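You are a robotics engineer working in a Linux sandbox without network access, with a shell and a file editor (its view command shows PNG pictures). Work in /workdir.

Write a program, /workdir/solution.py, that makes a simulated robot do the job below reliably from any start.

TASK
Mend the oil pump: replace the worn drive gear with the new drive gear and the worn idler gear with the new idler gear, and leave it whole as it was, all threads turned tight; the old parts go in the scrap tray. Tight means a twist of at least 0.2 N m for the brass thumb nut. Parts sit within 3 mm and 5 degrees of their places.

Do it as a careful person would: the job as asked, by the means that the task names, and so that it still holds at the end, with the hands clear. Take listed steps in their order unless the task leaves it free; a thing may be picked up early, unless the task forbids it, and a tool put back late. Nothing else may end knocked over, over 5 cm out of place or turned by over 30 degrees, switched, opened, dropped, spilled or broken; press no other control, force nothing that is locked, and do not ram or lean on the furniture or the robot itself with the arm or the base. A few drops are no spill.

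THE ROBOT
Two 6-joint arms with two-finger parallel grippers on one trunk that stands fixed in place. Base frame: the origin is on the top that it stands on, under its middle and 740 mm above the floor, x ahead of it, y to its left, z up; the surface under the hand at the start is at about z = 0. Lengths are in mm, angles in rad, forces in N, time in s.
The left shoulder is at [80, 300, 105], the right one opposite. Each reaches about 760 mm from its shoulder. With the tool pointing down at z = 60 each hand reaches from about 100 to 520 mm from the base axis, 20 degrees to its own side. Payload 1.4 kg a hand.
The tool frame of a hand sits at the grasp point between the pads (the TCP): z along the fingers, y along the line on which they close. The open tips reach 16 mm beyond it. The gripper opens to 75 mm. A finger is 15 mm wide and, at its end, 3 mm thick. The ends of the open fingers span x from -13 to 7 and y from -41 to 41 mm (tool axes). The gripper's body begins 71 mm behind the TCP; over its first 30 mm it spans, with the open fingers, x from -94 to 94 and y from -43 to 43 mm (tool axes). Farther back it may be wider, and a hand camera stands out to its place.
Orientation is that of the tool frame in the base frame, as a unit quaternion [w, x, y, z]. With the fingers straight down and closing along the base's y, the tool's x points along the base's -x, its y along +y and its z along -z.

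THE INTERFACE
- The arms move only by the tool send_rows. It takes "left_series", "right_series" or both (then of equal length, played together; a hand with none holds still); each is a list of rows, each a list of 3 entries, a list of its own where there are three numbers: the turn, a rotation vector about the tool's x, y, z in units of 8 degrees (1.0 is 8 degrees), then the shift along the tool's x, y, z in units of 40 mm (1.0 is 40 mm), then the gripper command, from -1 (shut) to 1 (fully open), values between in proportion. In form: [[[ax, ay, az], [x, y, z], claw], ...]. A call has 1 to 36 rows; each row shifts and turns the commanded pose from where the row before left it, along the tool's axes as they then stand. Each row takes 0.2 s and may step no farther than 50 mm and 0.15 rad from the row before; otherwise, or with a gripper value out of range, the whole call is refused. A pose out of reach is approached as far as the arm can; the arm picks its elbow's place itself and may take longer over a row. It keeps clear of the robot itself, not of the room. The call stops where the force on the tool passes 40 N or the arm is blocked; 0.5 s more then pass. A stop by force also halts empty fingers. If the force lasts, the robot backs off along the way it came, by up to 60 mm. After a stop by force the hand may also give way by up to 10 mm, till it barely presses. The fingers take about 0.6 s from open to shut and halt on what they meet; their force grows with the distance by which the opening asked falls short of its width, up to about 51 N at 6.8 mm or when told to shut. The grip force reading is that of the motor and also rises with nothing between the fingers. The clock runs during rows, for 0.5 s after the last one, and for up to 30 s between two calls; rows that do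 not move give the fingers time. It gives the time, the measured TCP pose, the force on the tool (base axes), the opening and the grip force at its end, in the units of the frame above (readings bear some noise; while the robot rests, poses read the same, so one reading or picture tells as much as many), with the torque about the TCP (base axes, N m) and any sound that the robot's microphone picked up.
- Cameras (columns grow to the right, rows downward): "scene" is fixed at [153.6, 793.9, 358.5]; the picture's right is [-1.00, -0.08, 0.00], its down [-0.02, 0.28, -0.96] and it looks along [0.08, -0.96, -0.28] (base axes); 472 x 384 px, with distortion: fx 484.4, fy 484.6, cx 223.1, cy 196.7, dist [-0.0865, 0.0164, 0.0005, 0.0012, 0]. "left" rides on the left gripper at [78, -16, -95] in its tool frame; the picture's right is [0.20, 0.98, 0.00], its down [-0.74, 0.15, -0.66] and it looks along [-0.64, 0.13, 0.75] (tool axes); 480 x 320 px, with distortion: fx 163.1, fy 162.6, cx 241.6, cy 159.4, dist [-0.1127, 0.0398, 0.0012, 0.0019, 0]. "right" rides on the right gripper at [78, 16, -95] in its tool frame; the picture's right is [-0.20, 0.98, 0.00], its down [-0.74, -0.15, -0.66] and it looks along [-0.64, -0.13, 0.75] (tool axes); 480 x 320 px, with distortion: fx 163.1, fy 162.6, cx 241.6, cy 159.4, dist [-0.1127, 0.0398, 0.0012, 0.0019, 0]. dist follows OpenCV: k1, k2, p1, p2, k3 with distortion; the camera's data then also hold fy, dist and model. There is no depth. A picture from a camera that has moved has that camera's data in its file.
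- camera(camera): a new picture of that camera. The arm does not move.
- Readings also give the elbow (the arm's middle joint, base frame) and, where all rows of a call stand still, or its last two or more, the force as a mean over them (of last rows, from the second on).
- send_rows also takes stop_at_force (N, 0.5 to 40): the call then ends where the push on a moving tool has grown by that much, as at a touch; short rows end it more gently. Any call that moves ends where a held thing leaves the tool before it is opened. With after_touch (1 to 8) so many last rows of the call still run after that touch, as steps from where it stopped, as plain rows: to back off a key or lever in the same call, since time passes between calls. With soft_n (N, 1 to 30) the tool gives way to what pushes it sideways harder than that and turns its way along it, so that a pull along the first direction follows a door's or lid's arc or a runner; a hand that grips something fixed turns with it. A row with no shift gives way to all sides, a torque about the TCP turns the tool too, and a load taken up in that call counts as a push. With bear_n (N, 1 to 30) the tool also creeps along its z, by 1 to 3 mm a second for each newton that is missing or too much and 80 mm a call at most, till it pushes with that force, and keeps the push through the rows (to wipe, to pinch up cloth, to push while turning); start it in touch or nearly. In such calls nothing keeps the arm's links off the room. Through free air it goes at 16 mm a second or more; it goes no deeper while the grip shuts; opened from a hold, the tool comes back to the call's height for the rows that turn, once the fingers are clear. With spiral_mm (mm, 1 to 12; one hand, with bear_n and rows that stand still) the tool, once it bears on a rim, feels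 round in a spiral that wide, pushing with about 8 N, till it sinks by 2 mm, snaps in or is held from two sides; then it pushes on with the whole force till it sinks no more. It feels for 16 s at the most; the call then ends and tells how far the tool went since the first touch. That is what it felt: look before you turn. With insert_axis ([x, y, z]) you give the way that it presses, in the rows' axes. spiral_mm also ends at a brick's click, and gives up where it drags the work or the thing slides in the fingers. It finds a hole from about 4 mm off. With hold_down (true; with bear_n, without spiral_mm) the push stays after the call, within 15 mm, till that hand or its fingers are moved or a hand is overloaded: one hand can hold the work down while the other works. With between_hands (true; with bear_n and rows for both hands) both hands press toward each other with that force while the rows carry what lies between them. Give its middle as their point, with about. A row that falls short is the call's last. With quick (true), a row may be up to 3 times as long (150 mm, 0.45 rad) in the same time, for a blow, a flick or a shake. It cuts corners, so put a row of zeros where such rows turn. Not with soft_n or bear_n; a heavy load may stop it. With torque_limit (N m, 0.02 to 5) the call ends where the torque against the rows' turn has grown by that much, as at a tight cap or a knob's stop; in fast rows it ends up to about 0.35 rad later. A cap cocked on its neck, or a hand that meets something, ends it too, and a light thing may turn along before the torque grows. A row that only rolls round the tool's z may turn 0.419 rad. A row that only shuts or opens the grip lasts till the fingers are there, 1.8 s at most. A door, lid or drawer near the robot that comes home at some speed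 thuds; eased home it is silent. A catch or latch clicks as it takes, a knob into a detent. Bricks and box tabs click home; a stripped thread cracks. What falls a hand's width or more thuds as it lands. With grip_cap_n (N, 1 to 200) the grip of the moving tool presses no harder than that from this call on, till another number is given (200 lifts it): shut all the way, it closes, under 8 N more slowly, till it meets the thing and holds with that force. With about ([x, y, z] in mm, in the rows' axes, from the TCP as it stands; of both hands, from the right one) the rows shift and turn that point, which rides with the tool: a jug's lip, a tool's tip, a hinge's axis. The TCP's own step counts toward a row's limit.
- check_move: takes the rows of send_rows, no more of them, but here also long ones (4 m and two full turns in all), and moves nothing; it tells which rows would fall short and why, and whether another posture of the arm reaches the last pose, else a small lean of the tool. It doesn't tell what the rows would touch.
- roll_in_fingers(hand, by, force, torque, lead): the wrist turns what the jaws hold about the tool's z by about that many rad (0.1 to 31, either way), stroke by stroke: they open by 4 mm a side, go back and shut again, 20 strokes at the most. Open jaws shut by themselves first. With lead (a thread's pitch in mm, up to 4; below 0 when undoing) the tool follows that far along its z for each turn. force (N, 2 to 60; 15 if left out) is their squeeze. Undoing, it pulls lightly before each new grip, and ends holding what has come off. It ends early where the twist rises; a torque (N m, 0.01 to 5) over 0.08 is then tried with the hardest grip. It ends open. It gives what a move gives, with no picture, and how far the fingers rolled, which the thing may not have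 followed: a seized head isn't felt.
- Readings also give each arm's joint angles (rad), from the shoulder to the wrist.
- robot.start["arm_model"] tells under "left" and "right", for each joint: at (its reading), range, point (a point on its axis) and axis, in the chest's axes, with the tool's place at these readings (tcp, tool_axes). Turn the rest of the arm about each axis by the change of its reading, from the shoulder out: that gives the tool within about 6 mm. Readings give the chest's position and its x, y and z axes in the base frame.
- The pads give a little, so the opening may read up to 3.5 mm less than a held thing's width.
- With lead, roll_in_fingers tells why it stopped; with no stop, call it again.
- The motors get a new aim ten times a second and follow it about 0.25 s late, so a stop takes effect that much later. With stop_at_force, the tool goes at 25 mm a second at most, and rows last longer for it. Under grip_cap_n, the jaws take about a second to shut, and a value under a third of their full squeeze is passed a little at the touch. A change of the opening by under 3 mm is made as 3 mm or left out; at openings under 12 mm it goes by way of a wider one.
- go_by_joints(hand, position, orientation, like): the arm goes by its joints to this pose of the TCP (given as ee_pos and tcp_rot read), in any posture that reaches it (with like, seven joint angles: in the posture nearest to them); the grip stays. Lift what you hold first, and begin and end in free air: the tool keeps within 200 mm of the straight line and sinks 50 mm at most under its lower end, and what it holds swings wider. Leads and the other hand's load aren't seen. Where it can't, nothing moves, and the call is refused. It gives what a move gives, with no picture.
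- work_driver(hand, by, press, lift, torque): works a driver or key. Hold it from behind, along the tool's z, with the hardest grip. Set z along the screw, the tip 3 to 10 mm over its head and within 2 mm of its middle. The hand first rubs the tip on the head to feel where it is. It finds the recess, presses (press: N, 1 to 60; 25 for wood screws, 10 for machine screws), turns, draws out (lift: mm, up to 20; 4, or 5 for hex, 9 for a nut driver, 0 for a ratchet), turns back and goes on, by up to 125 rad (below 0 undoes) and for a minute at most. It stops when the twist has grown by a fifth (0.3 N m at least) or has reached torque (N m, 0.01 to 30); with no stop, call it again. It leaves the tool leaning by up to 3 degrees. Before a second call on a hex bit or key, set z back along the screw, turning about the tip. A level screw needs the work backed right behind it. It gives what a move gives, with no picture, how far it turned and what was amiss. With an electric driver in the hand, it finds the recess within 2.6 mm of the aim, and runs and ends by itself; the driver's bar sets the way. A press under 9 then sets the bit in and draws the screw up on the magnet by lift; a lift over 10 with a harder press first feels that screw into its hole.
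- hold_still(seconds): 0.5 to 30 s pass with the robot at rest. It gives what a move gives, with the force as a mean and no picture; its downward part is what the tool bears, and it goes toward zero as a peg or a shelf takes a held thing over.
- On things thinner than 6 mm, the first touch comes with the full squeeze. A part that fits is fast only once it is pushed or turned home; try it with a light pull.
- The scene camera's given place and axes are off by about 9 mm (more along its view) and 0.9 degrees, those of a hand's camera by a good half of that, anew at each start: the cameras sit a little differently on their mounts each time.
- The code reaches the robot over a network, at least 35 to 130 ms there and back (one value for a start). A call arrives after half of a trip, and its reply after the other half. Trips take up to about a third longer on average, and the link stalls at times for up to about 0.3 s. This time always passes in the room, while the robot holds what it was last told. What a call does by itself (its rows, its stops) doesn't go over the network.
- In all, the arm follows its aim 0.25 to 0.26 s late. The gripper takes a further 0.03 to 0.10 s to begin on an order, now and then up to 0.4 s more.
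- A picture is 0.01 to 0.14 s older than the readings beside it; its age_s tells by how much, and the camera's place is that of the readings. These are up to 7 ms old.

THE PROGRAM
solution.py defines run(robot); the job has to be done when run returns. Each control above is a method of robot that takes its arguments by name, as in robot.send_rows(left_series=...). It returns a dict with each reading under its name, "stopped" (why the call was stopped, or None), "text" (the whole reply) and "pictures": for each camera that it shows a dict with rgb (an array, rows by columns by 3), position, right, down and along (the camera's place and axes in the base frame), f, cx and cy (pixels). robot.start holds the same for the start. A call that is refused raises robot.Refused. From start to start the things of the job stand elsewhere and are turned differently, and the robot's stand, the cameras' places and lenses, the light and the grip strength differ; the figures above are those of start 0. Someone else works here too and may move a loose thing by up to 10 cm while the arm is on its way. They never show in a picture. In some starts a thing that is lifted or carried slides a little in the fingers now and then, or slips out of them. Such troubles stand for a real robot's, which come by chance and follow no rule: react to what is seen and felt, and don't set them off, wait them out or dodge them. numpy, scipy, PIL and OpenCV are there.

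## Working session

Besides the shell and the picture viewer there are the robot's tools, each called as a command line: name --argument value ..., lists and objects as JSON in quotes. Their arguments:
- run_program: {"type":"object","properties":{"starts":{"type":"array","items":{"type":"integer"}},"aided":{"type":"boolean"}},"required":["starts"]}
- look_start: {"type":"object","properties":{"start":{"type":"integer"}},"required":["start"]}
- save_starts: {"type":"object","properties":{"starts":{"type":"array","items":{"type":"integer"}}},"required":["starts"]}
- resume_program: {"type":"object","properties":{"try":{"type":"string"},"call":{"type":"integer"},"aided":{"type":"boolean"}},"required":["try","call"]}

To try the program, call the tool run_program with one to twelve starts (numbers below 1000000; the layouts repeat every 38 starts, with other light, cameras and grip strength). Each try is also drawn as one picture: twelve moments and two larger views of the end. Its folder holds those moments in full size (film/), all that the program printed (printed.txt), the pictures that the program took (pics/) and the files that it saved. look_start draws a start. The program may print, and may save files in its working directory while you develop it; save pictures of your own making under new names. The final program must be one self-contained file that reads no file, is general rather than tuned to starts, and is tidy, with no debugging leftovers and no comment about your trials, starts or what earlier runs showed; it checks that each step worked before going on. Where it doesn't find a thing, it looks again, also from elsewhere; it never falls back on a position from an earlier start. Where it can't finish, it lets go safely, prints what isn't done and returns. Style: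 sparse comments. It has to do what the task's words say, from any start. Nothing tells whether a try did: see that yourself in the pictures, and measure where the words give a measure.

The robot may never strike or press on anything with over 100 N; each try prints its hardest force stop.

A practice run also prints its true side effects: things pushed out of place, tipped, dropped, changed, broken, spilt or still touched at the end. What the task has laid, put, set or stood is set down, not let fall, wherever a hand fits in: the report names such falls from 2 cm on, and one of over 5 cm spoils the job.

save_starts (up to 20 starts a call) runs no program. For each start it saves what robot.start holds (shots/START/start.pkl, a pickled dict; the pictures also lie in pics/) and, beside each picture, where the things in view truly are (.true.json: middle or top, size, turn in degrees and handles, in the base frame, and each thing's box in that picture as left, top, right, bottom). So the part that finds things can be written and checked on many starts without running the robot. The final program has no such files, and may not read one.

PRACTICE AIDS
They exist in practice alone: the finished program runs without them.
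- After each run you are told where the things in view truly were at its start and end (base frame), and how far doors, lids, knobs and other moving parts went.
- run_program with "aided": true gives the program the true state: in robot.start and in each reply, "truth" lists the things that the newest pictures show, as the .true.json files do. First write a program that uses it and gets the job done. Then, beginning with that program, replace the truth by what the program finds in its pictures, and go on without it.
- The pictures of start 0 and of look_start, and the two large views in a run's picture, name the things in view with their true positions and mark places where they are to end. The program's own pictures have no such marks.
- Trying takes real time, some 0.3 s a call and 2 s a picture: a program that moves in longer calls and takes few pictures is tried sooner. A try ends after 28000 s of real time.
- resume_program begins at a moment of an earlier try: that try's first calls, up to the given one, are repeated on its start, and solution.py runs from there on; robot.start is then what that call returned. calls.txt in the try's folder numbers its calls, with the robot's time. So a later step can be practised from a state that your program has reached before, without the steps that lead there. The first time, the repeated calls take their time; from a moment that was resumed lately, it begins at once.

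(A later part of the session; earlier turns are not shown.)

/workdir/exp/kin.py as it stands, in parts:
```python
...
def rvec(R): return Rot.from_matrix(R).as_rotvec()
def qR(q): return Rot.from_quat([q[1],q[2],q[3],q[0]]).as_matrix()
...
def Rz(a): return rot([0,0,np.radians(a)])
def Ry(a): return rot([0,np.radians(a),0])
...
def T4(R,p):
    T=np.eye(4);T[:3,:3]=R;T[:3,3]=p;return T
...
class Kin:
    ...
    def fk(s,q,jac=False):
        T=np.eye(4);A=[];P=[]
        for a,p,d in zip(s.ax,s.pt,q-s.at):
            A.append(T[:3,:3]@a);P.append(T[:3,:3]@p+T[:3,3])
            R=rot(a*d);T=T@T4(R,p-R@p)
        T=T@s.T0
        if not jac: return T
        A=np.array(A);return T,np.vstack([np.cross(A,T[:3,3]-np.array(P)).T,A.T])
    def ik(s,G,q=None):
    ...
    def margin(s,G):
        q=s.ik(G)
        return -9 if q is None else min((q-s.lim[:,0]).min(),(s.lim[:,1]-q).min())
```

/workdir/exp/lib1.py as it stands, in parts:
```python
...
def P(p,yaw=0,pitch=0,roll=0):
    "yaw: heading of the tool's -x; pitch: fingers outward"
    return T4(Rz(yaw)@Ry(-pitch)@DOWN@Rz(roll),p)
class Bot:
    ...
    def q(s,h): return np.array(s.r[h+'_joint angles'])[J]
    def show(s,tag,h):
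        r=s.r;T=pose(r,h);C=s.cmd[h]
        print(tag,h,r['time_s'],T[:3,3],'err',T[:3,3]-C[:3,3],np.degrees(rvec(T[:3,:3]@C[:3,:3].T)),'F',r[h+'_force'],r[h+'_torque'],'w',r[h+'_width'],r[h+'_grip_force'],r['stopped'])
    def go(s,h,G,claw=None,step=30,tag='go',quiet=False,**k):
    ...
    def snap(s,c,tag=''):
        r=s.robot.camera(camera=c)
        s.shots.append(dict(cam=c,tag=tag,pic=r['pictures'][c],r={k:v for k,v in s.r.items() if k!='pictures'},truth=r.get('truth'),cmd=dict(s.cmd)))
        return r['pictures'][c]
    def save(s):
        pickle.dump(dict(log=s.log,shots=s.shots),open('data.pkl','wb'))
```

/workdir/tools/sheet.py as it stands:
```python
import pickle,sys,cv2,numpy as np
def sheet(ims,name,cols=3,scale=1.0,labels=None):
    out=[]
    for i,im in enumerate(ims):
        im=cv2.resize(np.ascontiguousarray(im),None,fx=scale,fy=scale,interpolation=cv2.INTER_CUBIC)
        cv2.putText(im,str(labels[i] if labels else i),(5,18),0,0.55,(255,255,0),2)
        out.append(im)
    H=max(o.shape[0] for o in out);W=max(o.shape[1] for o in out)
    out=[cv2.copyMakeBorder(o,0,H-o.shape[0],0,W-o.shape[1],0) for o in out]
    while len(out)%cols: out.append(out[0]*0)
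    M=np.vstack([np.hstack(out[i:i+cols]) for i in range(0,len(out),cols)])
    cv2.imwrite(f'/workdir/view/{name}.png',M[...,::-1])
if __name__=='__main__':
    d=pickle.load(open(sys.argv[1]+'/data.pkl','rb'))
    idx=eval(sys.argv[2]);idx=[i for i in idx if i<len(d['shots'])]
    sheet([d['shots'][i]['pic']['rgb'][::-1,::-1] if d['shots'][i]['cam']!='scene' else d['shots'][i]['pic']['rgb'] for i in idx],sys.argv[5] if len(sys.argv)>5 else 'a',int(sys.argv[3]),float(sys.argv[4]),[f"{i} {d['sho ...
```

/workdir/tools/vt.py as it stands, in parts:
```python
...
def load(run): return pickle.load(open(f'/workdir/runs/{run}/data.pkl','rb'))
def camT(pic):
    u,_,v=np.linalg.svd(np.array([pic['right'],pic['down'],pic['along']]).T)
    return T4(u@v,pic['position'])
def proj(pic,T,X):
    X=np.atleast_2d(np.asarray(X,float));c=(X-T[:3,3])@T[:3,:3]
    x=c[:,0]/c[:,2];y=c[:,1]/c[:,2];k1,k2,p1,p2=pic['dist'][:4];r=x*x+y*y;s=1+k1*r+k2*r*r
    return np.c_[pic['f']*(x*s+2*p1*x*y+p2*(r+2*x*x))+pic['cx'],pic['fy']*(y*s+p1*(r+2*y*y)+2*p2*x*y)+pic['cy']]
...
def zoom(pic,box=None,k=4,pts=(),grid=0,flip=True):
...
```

View /workdir/view/a.png

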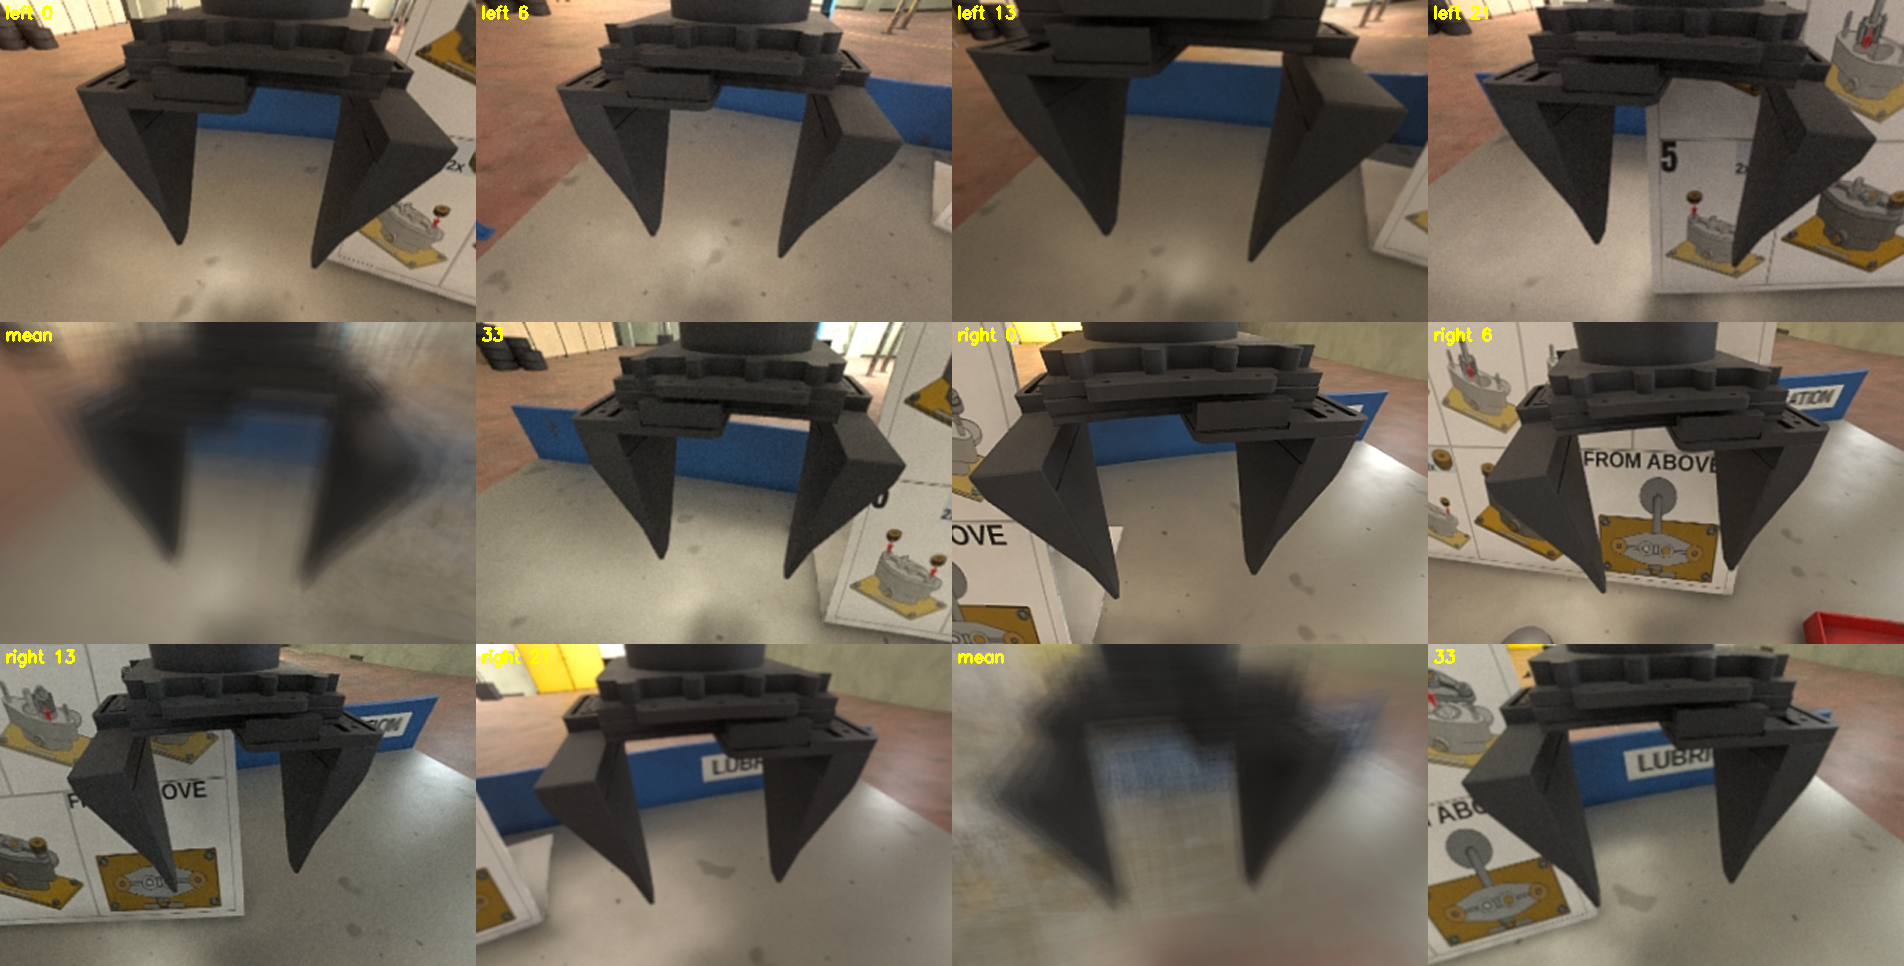

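```bash
cd /workdir; cat > solution.py <<'E'
import sys;sys.path.insert(0,'/workdir/exp')
from lib1 import *
def run(robot):
    b=Bot(robot)
    R='right';L='left'
    for h,s in((R,-1),(L,1)):
        b.go(h,P([280,s*290,150]))
        b.go(h,P([330,s*330,100],yaw=s*30,pitch=-10))
        for c in (1,0.33,-0.33,-1):
            b.claw[h]=c
            b.r=robot.send_rows(**{h+'_series':[[[0,0,0],[0,0,0],c]]*5});b.show('claw',h)
            b.snap(h,'claw')
        b.snap('scene')
        b.go(h,P([280,s*290,150]),claw=1)
    h=R;k=b.kin[h]
    G=P([280,-300,120]);b.go(h,G)
    q0=k.ik(G)
    def step(q,n=1):
        b.go(h,k.fk(q),quiet=True)
        print('%6.1f'%b.r['time_s'],(q-q0)*1000,(b.q(h)-q0)*1000,(q-b.q(h))*1000,b.r[h+'_force'],b.r[h+'_torque'])
    np.set_printoptions(precision=0,formatter={'float':lambda x:'%4.0f'%x})
    for i in range(4): step(q0)
    u=np.array([4,4,4,8,8,10])/1000
    for i in list(range(1,13))+[12,12,12]+list(range(11,-9,-1))+[-8,-8,-8]+list(range(-7,1)): step(q0+u*i)
    np.set_printoptions(precision=2,formatter=None)
    rng=np.random.default_rng(0)
    for h,s in((R,-1),(L,1)):
        b.go(h,P([260,s*200,155]))
        n=0
        while n<22:
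            p=np.array([220,0,140])+rng.uniform(-1,1,3)*[35,60,0]+[0,0,rng.uniform(0,40)]
            G=P(p,yaw=-s*rng.uniform(-10,120),pitch=0)
            G[:3,:3]=Rz(-s*60)@Ry(-rng.uniform(-3,25))@Rz(s*60)@G[:3,:3]
            if b.kin[h].margin(G)<0.03: continue
            n+=1
            b.go(h,G,quiet=True);b.go(h,G);b.snap(h,'pump')
        b.go(h,P([220,s*100,150],yaw=-s*45))
        b.go(h,P([260,s*300,155]))
    b.save()
E
```

```text
(no output)
```

run_program --starts '[10]' --aided true

```text
start 10: the program ran to its end; ended at 211 s after 213 calls; force stops 0; side effects: none; picture: runs/006_start10/film.png
truly, at the start (base frame, mm): new drive gear middle [370.0, 206.0, 34.0], turned 101.0 degrees; new idler gear middle [149.0, 178.0, 25.0], turned -138.0 degrees; pump cover middle [220.0, 0.0, 79.0], turned -90.0 degrees; brass thumb nut middle [220.0, 62.0, 95.0], turned -90.0 degrees; brass thumb nut middle [220.0, -62.0, 95.0], turned -90.0 degrees; worn drive gear middle [220.0, 16.0, 69.0], turned -90.0 degrees; scrap tray top [274.0, -277.0, 4.0], turned -121.0 degrees; scrap tray middle [274.0, -277.0, 15.0], turned -121.0 degrees; leaflet middle [558.0, -73.0, 133.0], turned -92.0 degrees
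truly, at the end (base frame, mm): new drive gear middle [370.0, 206.0, 34.0], turned 101.0 degrees; new idler gear middle [149.0, 178.0, 25.0], turned -138.0 degrees; pump cover middle [220.0, 0.0, 79.0], turned -90.0 degrees; brass thumb nut middle [220.0, 62.0, 95.0], turned -90.0 degrees; brass thumb nut middle [220.0, -62.0, 95.0], turned -90.0 degrees; worn drive gear middle [220.0, 16.0, 69.0], turned -90.0 degrees; scrap tray top [274.0, -277.0, 4.0], turned -121.0 degrees; scrap tray middle [274.0, -277.0, 15.0], turned -121.0 degrees; leaflet middle [558.0, -73.0, 133.0], turned -92.0 degrees
 160.7 [233.7 -18.9 162. ] err [1.54 2.94 3.59] [0.43 0.55 1.55] F [1.0, -0.6, 1.2] [0.03, 0.06, 0.03] w 75.0 0.0 None
go left 162.7 [191.8  10.9 172.8] err [0.31 1.45 0.47] [ 1.    0.99 -0.44] F [1.4, -2.0, 1.7] [0.04, 0.05, -0.02] w 75.0 0.1 None
go left 165.7 [202.1  48.5 161.6] err [ 4.29 -7.06  2.35] [-1.27 -0.08  1.19] F [1.0, -1.9, 0.9] [-0.06, 0.0, 0.01] w 75.0 0.1 None
go left 169.3 [232.7  49.5 173.2] err [ 1.84 -0.14 -0.2 ] [ 0.03 -1.54 -1.08] F [-0.6, 1.4, -1.4] [-0.02, -0.04, -0.02] w 75.0 0.1 None
go left 172.5 [237.2  37.2 161.2] err [2.61 2.5  8.31] [-0.89 -0.87  1.46] F [0.6, -0.1, -0.2] [0.02, -0.04, 0.02] w 75.0 0.1 None
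go left 174.9 [237.1  44.8 166.4] err [-0.01  2.57 -1.75] [1.62 0.84 1.06] F [0.9, -2.1, 1.3] [0.06, 0.0, 0.0] w 75.0 0.0 None
go left 178.1 [244.4  -9.  180.3] err [0.33 0.11 1.34] [-0.32 -1.38 -1.02] F [-1.2, 1.7, -2.3] [0.0, -0.04, -0.02] w 75.0 0.1 None
go left 180.6 [250.4  -1.  162.8] err [ 1.43  1.86 -5.26] [ 2.41  0.   -0.74] F [2.3, -2.4, 1.3] [0.05, -0.04, 0.01] w 75.0 0.1 None
go left 183.0 [225.3 -50.6 145.4] err [ 0.35 -1.86  2.45] [-1.34  0.59  1.2 ] F [-1.1, 2.4, -1.4] [-0.01, 0.03, 0.0] w 75.0 0.0 None
go left 185.7 [213.9  10.7 173.8] err [-0.76  0.34 -3.55] [1.18 1.72 1.18] F [1.1, -0.7, 2.0] [0.06, 0.06, 0.02] w 75.0 0.0 None
go left 188.0 [243.8  19.5 167.1] err [-3.98  9.5  -1.36] [ 2.16 -0.29 -0.73] F [-2.0, 1.7, -0.8] [0.05, -0.05, 0.02] w 75.0 0.0 None
go left 191.2 [227.9  33.3 159.2] err [ 5.65 -4.29  5.18] [-0.89 -2.4  -1.15] F [-0.5, -1.3, 0.7] [0.0, -0.05, -0.03] w 75.0 0.1 None
go left 195.1 [239.8  -6.  147.9] err [2.09 1.29 2.81] [-1.04 -0.54  1.37] F [-1.6, 3.4, -1.2] [-0.06, -0.01, 0.01] w 75.0 0.0 None
go left 197.5 [203.4  36.3 155.1] err [ 5.06 -7.25 -4.28] [-0.1  -0.28  1.32] F [2.5, -2.0, 0.9] [-0.04, -0.02, 0.02] w 75.0 0.3 None
go left 201.4 [232.8 -21.1 169.5] err [-0.93 -0.46  2.51] [-0.74 -0.9  -1.06] F [-1.1, 3.8, -1.2] [-0.06, -0.06, -0.02] w 75.0 0.0 None
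go left 204.0 [250.9 -34.3 132.9] err [-0.16  1.78 -8.06] [ 2.71  0.17 -0.77] F [1.9, -2.6, 0.7] [0.04, -0.01, -0.02] w 75.0 0.0 None
go left 206.3 [247.4   0.5 159.1] err [ 7.15 -6.32 -3.21] [ 0.38 -1.6  -0.99] F [1.2, -2.0, 1.5] [0.02, -0.07, -0.04] w 75.0 0.1 None
go left 208.9 [224.   91.8 151.4] err [ 4.  -8.2  1.4] [-1.94 -0.19  2.55] F [0.9, -1.1, 0.9] [-0.02, 0.01, 0.05] w 75.0 0.0 None
go left 210.9 [265.6 296.6 153. ] err [ 5.6 -3.4 -2. ] [-0.23 -0.69  1.15] F [0.4, 0.1, -0.1] [-0.02, -0.05, 0.04] w 75.0 0.0 None
```

```bash
cd /workdir; sed -n 1,66p runs/006_start10/printed.txt | cut -c1-170; python3 tools/sheet.py runs/006_start10 "[0,1,2,3,5,6,7,8]" 4 1 a
```

```text
go right 1.6 [ 289.6 -289.8  150.2] err [9.6 0.2 0.2] [ 0.92 -0.8   0.34] F [2.1, -1.2, 0.6] [0.05, -0.09, 0.02] w 75.0 0.1 None
go right 3.2 [ 319.7 -332.5  101.9] err [-10.3  -2.5   1.9] [-0.81  1.46  2.  ] F [-2.7, 0.1, -1.7] [-0.01, 0.04, 0.03] w 75.0 0.0 None
claw right 4.9 [ 321.1 -332.2  102.5] err [-8.9 -2.2  2.5] [-0.81  1.24  1.26] F [-1.9, 0.4, -1.0] [-0.06, 0.01, 0.05] w 75.0 0.1 None
claw right 6.9 [ 321.4 -332.1  102.5] err [-8.6 -2.1  2.5] [-0.71  1.21  1.14] F [-1.2, 0.5, -1.1] [-0.02, 0.07, 0.01] w 50.0 0.0 None
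claw right 8.9 [ 322.  -332.   102.9] err [-8.  -2.   2.9] [-0.85  1.13  1.15] F [-2.3, 0.8, 0.0] [-0.01, 0.05, 0.02] w 25.0 0.0 None
claw right 11.3 [ 322.3 -332.   102.9] err [-7.7 -2.   2.9] [-0.88  1.02  1.15] F [-2.7, 0.9, -0.7] [-0.02, 0.08, 0.05] w 0.0 44.2 None
go right 13.4 [ 289.7 -287.2  150.1] err [9.7 2.8 0.1] [ 1.37 -1.15 -1.6 ] F [1.7, -0.3, 1.0] [0.02, -0.06, -0.02] w 75.0 0.0 None
go left 15.1 [289.2 288.9 149.7] err [ 9.2 -1.1 -0.3] [-1.15 -0.92 -0.23] F [0.8, 0.7, 1.9] [-0.03, -0.08, -0.05] w 75.0 0.1 None
go left 16.7 [321.3 331.4 100.8] err [-8.7  1.4  0.8] [ 0.94  0.89 -2.23] F [-3.4, -0.2, -0.5] [-0.01, 0.01, -0.02] w 75.0 0.1 None
claw left 18.4 [322.8 330.4 101.7] err [-7.2  0.4  1.7] [ 0.92  0.79 -1.39] F [-2.0, -1.4, -1.6] [0.01, 0.01, -0.04] w 75.0 0.1 None
claw left 20.4 [323.1 330.3 101.7] err [-6.9  0.3  1.7] [ 0.84  0.65 -1.38] F [-3.2, -0.9, -0.4] [0.08, 0.01, -0.07] w 50.0 0.1 None
claw left 22.4 [323.3 330.2 101.8] err [-6.7  0.2  1.8] [ 0.62  0.59 -1.36] F [-2.4, -0.2, -0.4] [0.02, 0.04, -0.05] w 25.0 0.0 None
claw left 24.4 [323.3 330.5 101.9] err [-6.7  0.5  1.9] [ 0.52  0.56 -1.24] F [-2.5, -0.7, -0.1] [0.01, 0.03, -0.01] w 0.0 44.4 None
go left 26.3 [288.7 287.  149.6] err [ 8.7 -3.  -0.4] [-1.37 -0.8   2.18] F [2.1, 0.1, 0.9] [-0.03, -0.01, 0.01] w 75.0 0.0 None
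go right 27.4 [ 276.6 -296.5  121.8] err [-3.4  3.5  1.8] [ 1.03  2.06 -0.57] F [3.0, 1.0, 1.1] [0.01, 0.03, -0.02] w 75.0 0.0 None
  28.2 [   0    0    0    0    0    0] [   2   21  -19   21  -18    7] [  -2  -21   19  -21   18   -7] [2.2, -0.8, 1.1] [0.06, 0.05, -0.02]
  29.1 [   0    0    0    0    0    0] [   2   21  -19   21  -18    7] [  -2  -21   19  -21   18   -7] [2.0, -0.2, 1.6] [0.05, 0.05, -0.03]
  29.9 [   0    0    0    0    0    0] [  -0   21  -19   21  -18    7] [   0  -21   19  -21   18   -7] [2.3, 0.9, 1.4] [0.03, 0.07, -0.01]
  30.8 [   0    0    0    0    0    0] [  -0   21  -17   21  -18    7] [   0  -21   17  -21   18   -7] [1.3, 0.1, 0.2] [0.04, 0.07, -0.02]
  31.6 [   4    4    4    8    8   10] [   2   21  -15   21  -11    7] [   2  -17   19  -13   19    3] [2.3, 0.2, 0.9] [0.02, 0.02, -0.01]
  32.5 [   8    8    8   16   16   20] [   5   21  -10   22   -2    9] [   3  -13   18   -6   18   11] [1.5, 0.4, 1.1] [0.08, 0.01, 0.03]
  33.4 [  12   12   12   24   24   30] [   5   21   -7   22    3   10] [   7   -9   19    2   21   20] [1.8, -0.7, 0.9] [0.03, 0.03, -0.02]
  34.3 [  16   16   16   32   32   40] [   7   21    0   24   12   28] [   9   -5   16    8   20   12] [1.2, -1.0, 0.9] [0.04, -0.03, 0.02]
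  35.1 [  20   20   20   40   40   50] [  12   21    2   26   21   38] [   8   -1   18   14   19   12] [0.1, 0.2, 1.3] [0.06, -0.04, 0.02]
  36.1 [  24   24   24   48   48   60] [  17   21    9   28   31   44] [   7    3   15   20   17   16] [1.3, -0.6, 1.3] [0.03, -0.01, -0.01]
  36.9 [  28   28   28   56   56   70] [  21   21    9   38   38   56] [   7    7   19   18   18   14] [0.0, -0.4, 0.7] [0.06, -0.03, 0.05]
  37.8 [  32   32   32   64   64   80] [  24   22   12   45   47   66] [   8   10   20   19   17   14] [1.2, 0.5, 0.4] [0.04, -0.06, 0.01]
  38.6 [  36   36   36   72   72   90] [  26   22   18   52   52   73] [  10   14   18   20   20   17] [-0.1, -1.4, 0.9] [0.02, -0.03, 0.03]
  39.5 [  40   40   40   80   80  100] [  30   26   21   61   63   86] [  10   14   19   19   17   14] [-0.6, -0.6, 1.3] [0.0, -0.05, 0.04]
  40.3 [  44   44   44   88   88  110] [  35   29   26   66   66   93] [   9   15   18   22   22   17] [0.8, 0.0, 1.0] [0.04, 0.0, 0.03]
  41.2 [  48   48   48   96   96  120] [  38   29   33   73   80  105] [  10   19   15   23   16   15] [0.2, -0.3, 1.4] [0.02, -0.05, 0.03]
  42.0 [  48   48   48   96   96  120] [  40   31   35   73   82  108] [   8   17   13   23   14   12] [0.0, -0.1, 1.0] [0.02, -0.08, -0.02]
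  42.9 [  48   48   48   96   96  120] [  40   31   35   75   82  108] [   8   17   13   21   14   12] [0.7, -0.4, 0.8] [0.03, -0.02, 0.03]
  43.7 [  48   48   48   96   96  120] [  40   31   35   75   82  110] [   8   17   13   21   14   10] [-0.3, 0.3, 0.9] [0.03, -0.02, 0.03]
  44.6 [  44   44   44   88   88  110] [  40   31   35   75   80  108] [   4   13    9   13    8    2] [-0.8, 0.4, 0.5] [-0.02, -0.04, 0.0]
  45.4 [  40   40   40   80   80  100] [  38   31   35   73   80  108] [   2    9    5    7   -0   -8] [0.0, 0.0, -0.3] [-0.03, -0.02, -0.02]
  46.3 [  36   36   36   72   72   90] [  38   31   35   73   78   99] [  -2    5    1   -1   -6   -9] [-0.3, -0.4, 0.7] [0.03, 0.0, -0.03]
  47.1 [  32   32   32   64   64   80] [  35   31   35   71   77   96] [  -3    1   -3   -7  -13  -16] [-0.3, 0.0, 0.1] [-0.01, 0.01, 0.0]
  48.0 [  28   28   28   56   56   70] [  35   31   35   70   75   84] [  -7   -3   -7  -14  -19  -14] [-0.2, 0.2, -0.1] [0.0, 0.05, 0.0]
  48.9 [  24   24   24   48   48   60] [  31   31   35   70   68   72] [  -7   -7  -11  -22  -20  -12] [0.1, 1.4, -0.7] [-0.05, 0.03, 0.0]
  49.7 [  20   20   20   40   40   50] [  24   29   35   63   59   58] [  -4   -9  -15  -23  -19   -8] [-0.6, 1.1, 0.4] [-0.04, 0.06, 0.01]
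  50.6 [  16   16   16   32   32   40] [  23   29   33   54   54   49] [  -7  -13  -17  -22  -22   -9] [0.1, 0.2, -0.7] [-0.04, 0.11, 0.0]
  51.5 [  12   12   12   24   24   30] [  21   29   30   49   45   42] [  -9  -17  -18  -25  -21  -12] [0.6, 0.8, -1.5] [-0.08, 0.04, -0.01]
  52.4 [   8    8    8   16   16   20] [  16   28   30   42   33   31] [  -8  -20  -22  -26  -17  -11] [0.6, 1.5, -1.2] [-0.06, 0.07, -0.04]
  53.2 [   4    4    4    8    8   10] [  10   26   23   31   28   23] [  -6  -22  -19  -23  -20  -13] [0.6, 1.3, -1.5] [-0.05, 0.08, -0.02]
  54.1 [   0    0    0    0    0    0] [   2   26   18   26   17    7] [  -2  -26  -18  -26  -17   -7] [0.4, 1.1, -0.8] [-0.06, 0.06, -0.01]
  55.0 [  -4   -4   -4   -8   -8  -10] [   2   15   14   12   10   -0] [  -6  -19  -18  -20  -18  -10] [0.5, -0.1, 0.4] [-0.02, 0.09, 0.0]
  55.9 [  -8   -8   -8  -16  -16  -20] [   2   15    9    9    7   -5] [ -10  -23  -17  -25  -23  -15] [0.1, 0.7, -2.3] [-0.03, 0.1, 0.0]
  56.8 [ -12  -12  -12  -24  -24  -30] [  -3    8    9    0   -4  -17] [  -9  -20  -21  -24  -20  -13] [-0.1, 1.1, -1.0] [-0.07, 0.02, -0.02]
  57.6 [ -16  -16  -16  -32  -32  -40] [ -14    8    4   -5  -14  -30] [  -2  -24  -20  -27  -18  -10] [-0.7, 0.2, -0.1] [0.01, 0.04, 0.0]
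  58.5 [ -20  -20  -20  -40  -40  -50] [ -14    5   -3  -14  -18  -33] [  -6  -25  -17  -26  -22  -17] [0.1, 1.5, -1.3] [-0.01, 0.05, 0.0]
  59.3 [ -24  -24  -24  -48  -48  -60] [ -19   -0   -3  -23  -32  -52] [  -5  -24  -21  -25  -16   -8] [-0.1, 0.3, -1.6] [-0.05, 0.05, -0.01]
  60.2 [ -28  -28  -28  -56  -56  -70] [ -23   -0  -14  -28  -37  -61] [  -5  -28  -14  -28  -19   -9] [-0.4, 1.2, -1.6] [-0.05, 0.08, -0.03]
  61.0 [ -32  -32  -32  -64  -64  -80] [ -24   -4  -15  -35  -42  -66] [  -8  -28  -17  -29  -22  -14] [0.8, 0.9, -1.5] [-0.02, 0.1, -0.03]
  61.9 [ -32  -32  -32  -64  -64  -80] [ -26   -9  -15  -40  -44  -72] [  -6  -23  -17  -24  -20   -8] [0.3, 1.3, -1.2] [-0.04, 0.02, -0.02]
  62.7 [ -32  -32  -32  -64  -64  -80] [ -26   -9  -17  -40  -44  -72] [  -6  -23  -15  -24  -20   -8] [0.2, 1.3, -1.1] [-0.05, 0.05, -0.06]
  63.6 [ -32  -32  -32  -64  -64  -80] [ -26  -11  -17  -40  -44  -72] [  -6  -21  -15  -24  -20   -8] [0.1, 0.2, -0.5] [-0.04, 0.03, -0.02]
  64.4 [ -28  -28  -28  -56  -56  -70] [ -26  -11  -17  -40  -44  -70] [  -2  -17  -11  -16  -12    0] [-0.1, 0.2, -0.8] [-0.05, 0.06, 0.0]
  65.3 [ -24  -24  -24  -48  -48  -60] [ -24  -11  -17  -40  -42  -70] [   0  -13   -7   -8   -6   10] [0.6, 0.2, 0.5] [0.0, 0.03, 0.03]
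  66.1 [ -20  -20  -20  -40  -40  -50] [ -24   -9  -17  -39  -42  -63] [   4  -11   -3   -1    2   13] [0.7, 0.3, -0.4] [0.02, -0.01, 0.03]
  67.0 [ -16  -16  -16  -32  -32  -40] [ -21   -9  -17  -39  -39  -56] [   5   -7    1    7    7   16] [0.0, -0.7, -0.9] [-0.02, -0.05, 0.03]
  68.0 [ -12  -12  -12  -24  -24  -30] [ -21   -9  -17  -39  -39  -49] [   9   -3    5   15   15   19] [0.0, -0.1, 0.6] [0.07, -0.03, 0.0]
  68.8 [  -8   -8   -8  -16  -16  -20] [ -16   -9  -17  -37  -33  -37] [   8    1    9   21   17   17] [0.3, -0.2, -0.2] [0.03, -0.05, 0.06]
  69.7 [  -4   -4   -4   -8   -8  -10] [ -14   -9  -17  -28  -26  -23] [  10    5   13   20   18   13] [0.8, -0.9, 0.3] [0.04, -0.04, 0.04]
  70.6 [   0    0    0    0    0    0] [ -10   -9  -17  -19  -21  -14] [  10    9   17   19   21   14] [0.1, -1.2, 0.7] [0.04, -0.08, 0.02]
go right 72.0 [ 261.6 -199.4  155. ] err [1.6 0.6 0. ] [ 1.49 -1.03  1.49] F [-1.2, -1.8, -0.9] [0.02, -0.06, 0.05] w 75.0 0.0 None
```

View /workdir/view/a.png

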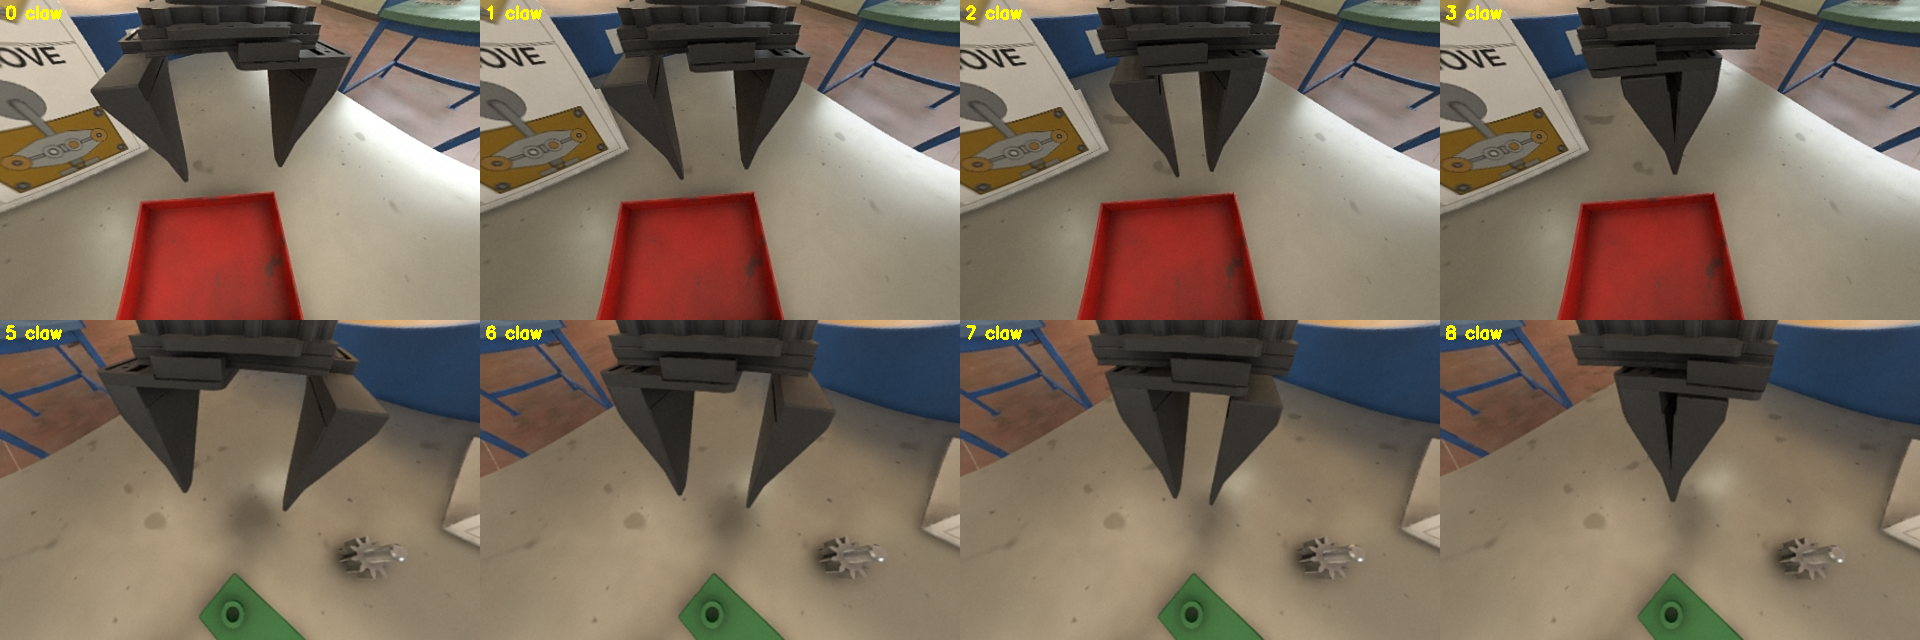

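```bash
cd /workdir; cat > /tmp/z.py <<'E'
import sys;sys.path.insert(0,'tools')
from vt import *
d=load('006_start10')['shots']
def g(p):
    p=dict(p);p['rgb']=(255*(p['rgb']/255.)**0.6).astype(np.uint8);return p
sheet([zoom(g(d[0]['pic']),(120,120,400,290),3.5,grid=20),zoom(g(d[2]['pic']),(120,120,400,290),3.5,grid=20)],'a',2)
ims=[]
for s,box in((1,(0,190,150,350)),(29,(330,150,472,300)),(31,(350,150,472,290)),(24,(0,170,110,280)),(14,(0,130,110,260)),(22,(270,130,400,240))):
    p=pickle.load(open(f'shots/{s}/start.pkl','rb'))
    pic=g(p['pictures']['scene']);T=camT(pic)
    h='left' if T[1,3]>0 else 'right'
    G=T4(qR(p[h+'_tcp_rot']),p[h+'_ee_pos'])
    X=np.array([[x,y,z,1] for y in(-37.5,37.5) for x,z in[(0,0),(0,16),(0,-20),(0,-40),(0,-60),(-20,0),(-40,0)]])@G.T
    ims.append(zoom(pic,box,4,[(proj(pic,T,X[:,:3]),(255,0,255))],flip=False))
sheet(ims,'b',3)
E
python3 /tmp/z.py
```

```text
(no output)
```

View /workdir/view/a.png

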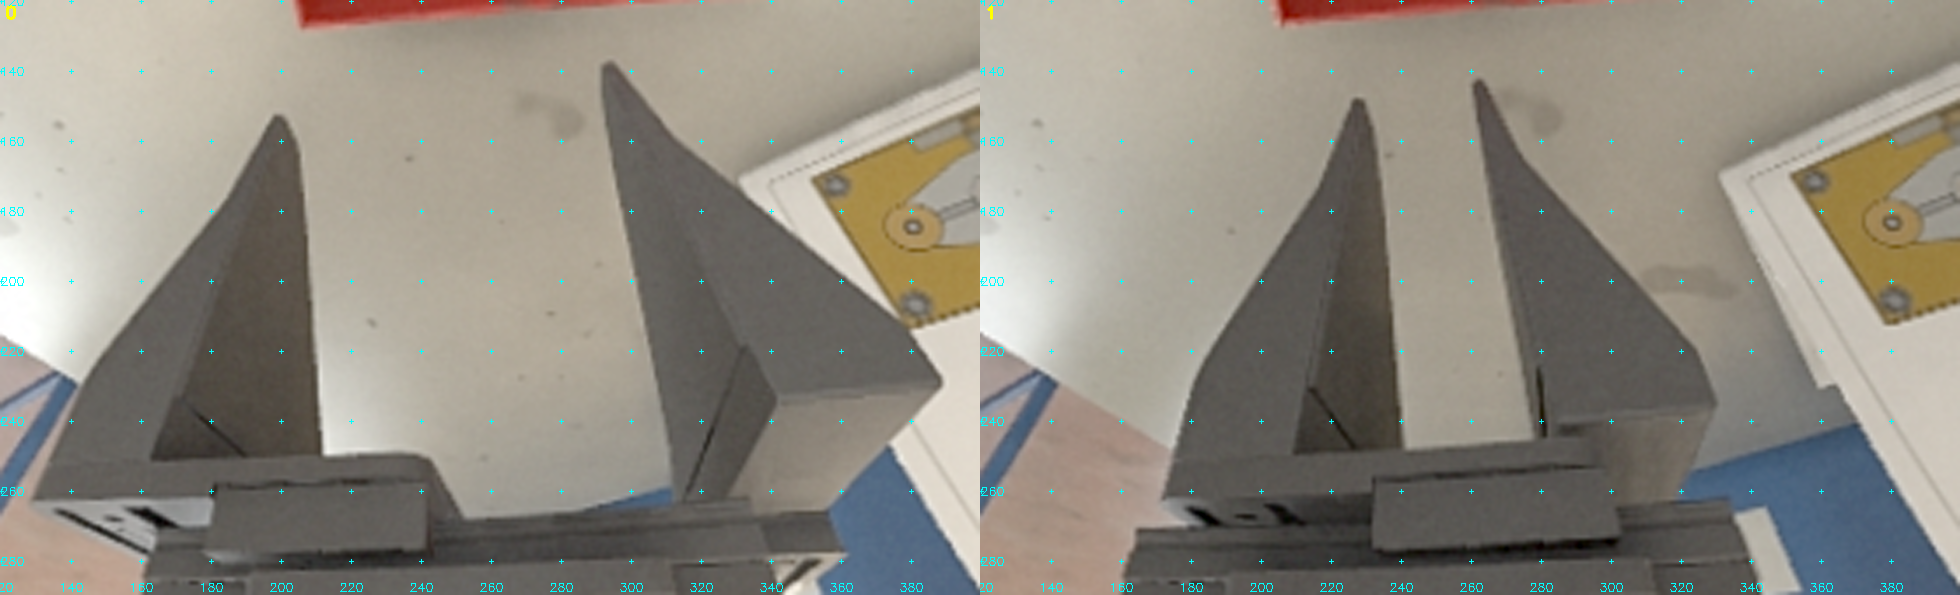

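View /workdir/view/b.png

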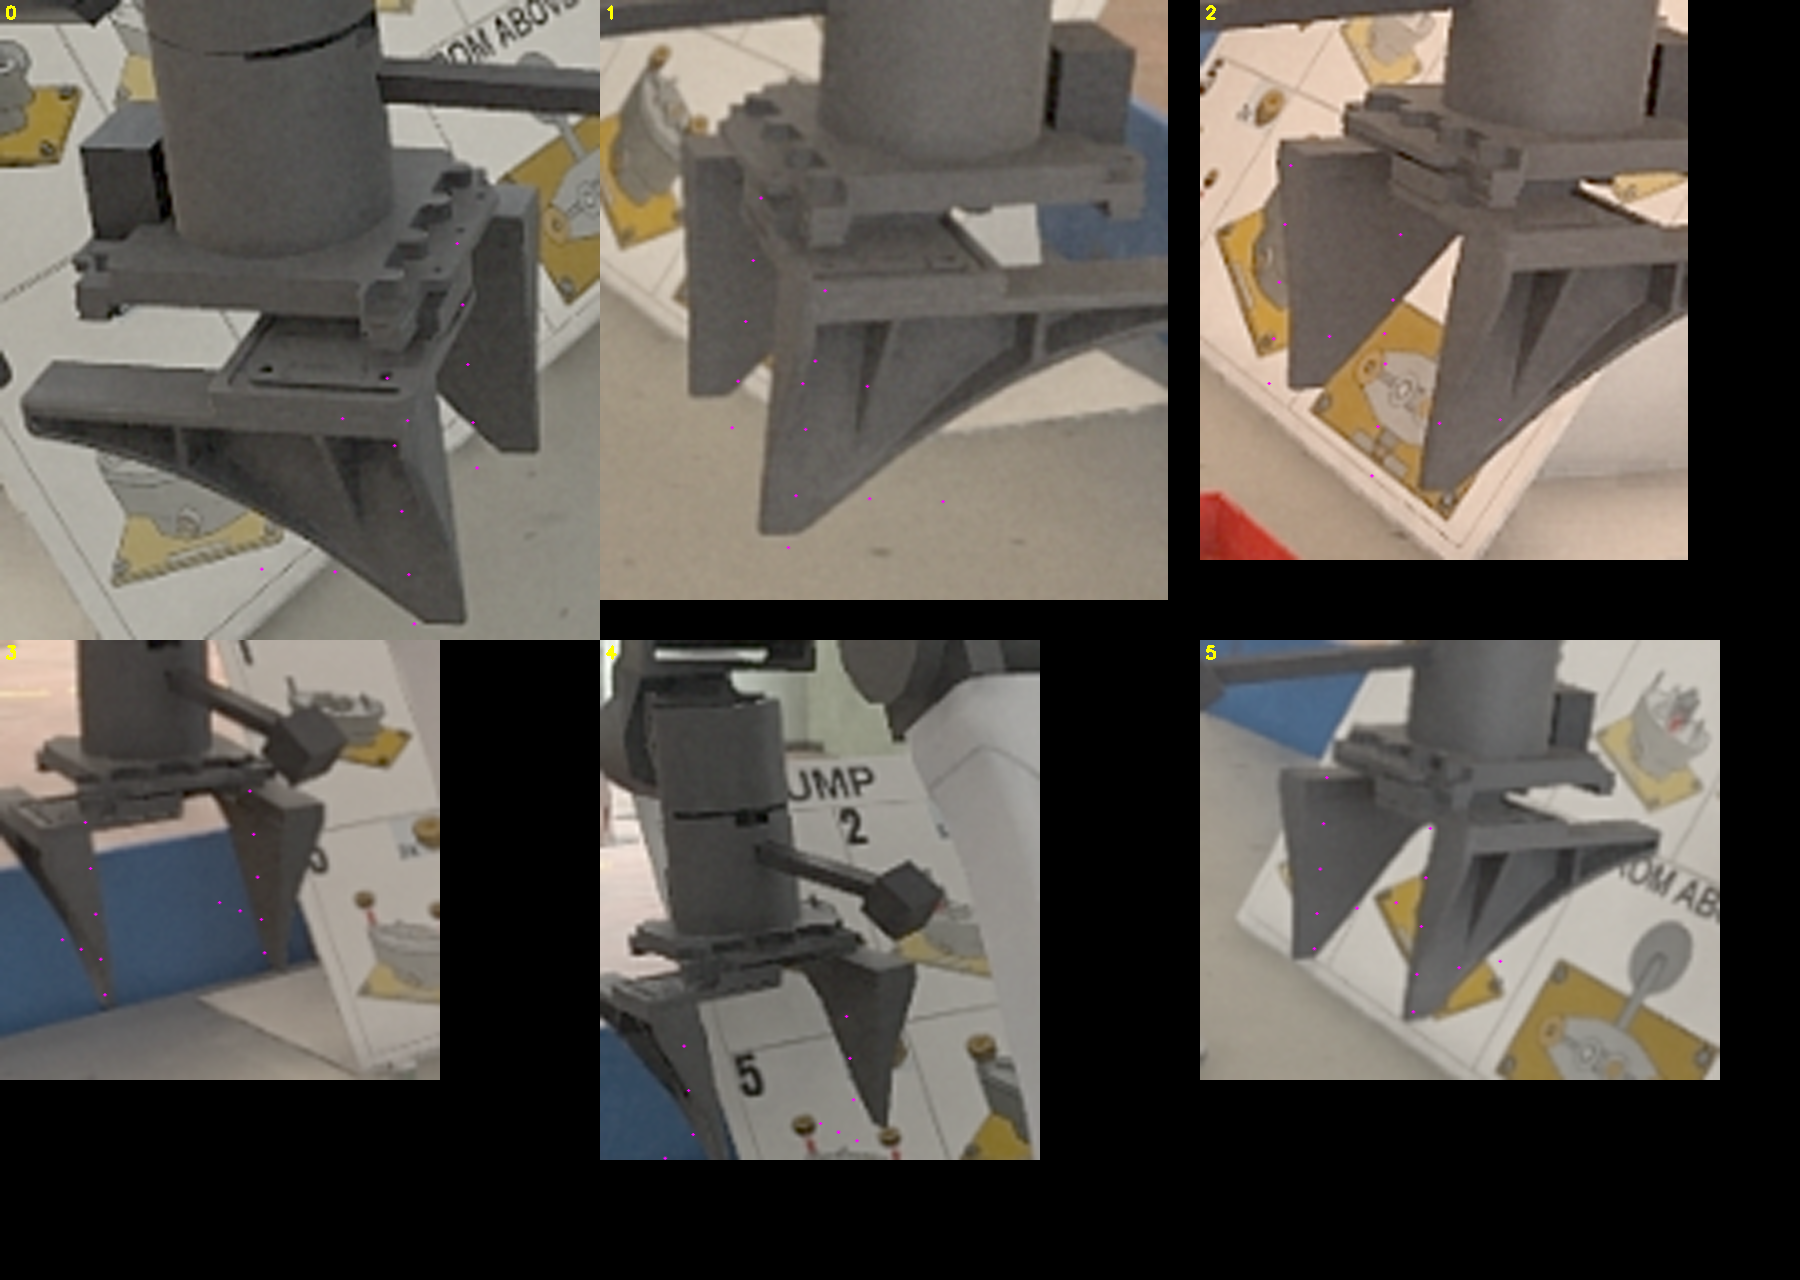

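```bash
cd /workdir; mkdir -p src; cat > src/a_geometry.py <<'E'
"""Mends the oil pump: nuts and cover off, worn gears to the scrap tray, new gears in, cover and nuts on.

The arms are soft and their readings coarse, so every precise step is steered by fitting the edges
of the parts' shapes to the hand cameras' pictures. Lengths are in mm, angles in rad.
"""
import itertools

import cv2
import numpy as np
from scipy.spatial.transform import Rotation

inv = np.linalg.inv
norm = np.linalg.norm
rad = np.radians
UP = np.array([0.0, 0.0, 1.0])


class Trouble(Exception):
    """A step could not be done."""


# ---------------------------------------------------------------- poses

def rot(vector):
    return cv2.Rodrigues(np.asarray(vector, float))[0]


def rotvec(matrix):
    return Rotation.from_matrix(matrix).as_rotvec()


def frame(place=(0, 0, 0), axes=None):
    pose = np.eye(4)
    pose[:3, 3] = place
    if axes is not None:
        pose[:3, :3] = axes
    return pose


def spin(angle):
    return rot([0, 0, angle])


def upright(place, yaw=0.0):
    return frame(place, spin(yaw))


def yaw_of(pose):
    return np.arctan2(pose[1, 0] - pose[0, 1], pose[0, 0] + pose[1, 1])


def wrap(angle, period=2 * np.pi):
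    return (angle + period / 2) % period - period / 2


def apply(pose, points):
    return np.asarray(points, float) @ pose[:3, :3].T + pose[:3, 3]


def shifted(pose, by):
    return frame(by) @ pose


def nudged(pose, step):
    """The pose shifted by step[:3] and turned about its own origin by step[3:], both in outer axes."""
    return frame(pose[:3, 3] + step[:3], rot(step[3:]) @ pose[:3, :3])


def gap(start, end):
    """The step that nudges start onto end."""
    return np.r_[end[:3, 3] - start[:3, 3], rotvec(end[:3, :3] @ start[:3, :3].T)]


def unit(vectors):
    return vectors / np.maximum(norm(vectors, axis=-1, keepdims=True), 1e-9)


def cross_matrix(v):
    return np.array([[0, -v[2], v[1]], [v[2], 0, -v[0]], [-v[1], v[0], 0]])

E
cat > /tmp/fing.py <<'E'
import sys;sys.path.insert(0,'tools')
from vt import *
from scipy.optimize import least_squares
from scipy.sparse import lil_matrix
pics=[]
def mount(p,r,h): return inv(T4(qR(r[h+'_tcp_rot']),r[h+'_ee_pos']))@camT(p)
d=load('006_start10')['shots']
M={}
for h in('left','right'):
    A=np.array([mount(s['pic'],s['r'],h) for s in d if s['cam']==h]);print(h,A.mean(0)[:3],A.std(0)[:3,3]);
    A=A.mean(0);u,_,v=np.linalg.svd(A[:3,:3]);M[h]=T4(u@v,A[:3,3])
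np.set_printoptions(precision=4)
for h in M: print(M[h][:3],rvec(M[h][:3,:3]))
pickle.dump(M,open('/tmp/mount.pkl','wb'))
# back-project the silhouettes of the multi-opening pictures
ims=[]
for i in (0,1,2,3,5,6,7,8):
    s=d[i];h=s['cam'];p=s['pic'];w=s['r'][h+'_width']
    C=[]
    for sg in(-1,1):
        z=np.linspace(16,-45,30);t=np.interp(-z,[-16,5,45],[2.5,7,24]);xb=np.interp(-z,[-16,0,30,50],[-7,-17,-50,-80])
        C+=[np.c_[7+0*z,sg*(w/2+t),z],np.c_[xb,sg*(w/2+0*z),z],np.c_[7+0*z,sg*(w/2+0*z),z]]
    ims.append(zoom(p,(120,110,400,290),1.7,[(proj(p,M[h],np.vstack(C)),(255,0,255))]))
sheet(ims,'a',4)
E
python3 /tmp/fing.py
```

```text
left [[  0.2   -0.74  -0.64  77.49]
 [  0.98   0.15   0.13 -16.27]
 [  0.    -0.66   0.75 -95.78]] [0.3  0.38 0.15]
right [[ -0.2   -0.74  -0.64  77.94]
 [  0.98  -0.15  -0.13  16.24]
 [  0.    -0.66   0.75 -95.43]] [0.21 0.24 0.19]
[[  0.2013  -0.7388  -0.6431  77.489 ]
 [  0.9795   0.1519   0.1321 -16.2671]
 [  0.0001  -0.6565   0.7543 -95.7843]] [-0.5991 -0.4886  1.3053]
[[ -0.2045  -0.7382  -0.6429  77.9416]
 [  0.9789  -0.1542  -0.1344  16.2385]
 [  0.      -0.6568   0.7541 -95.434 ]] [-0.5146 -0.6333  1.6914]
```

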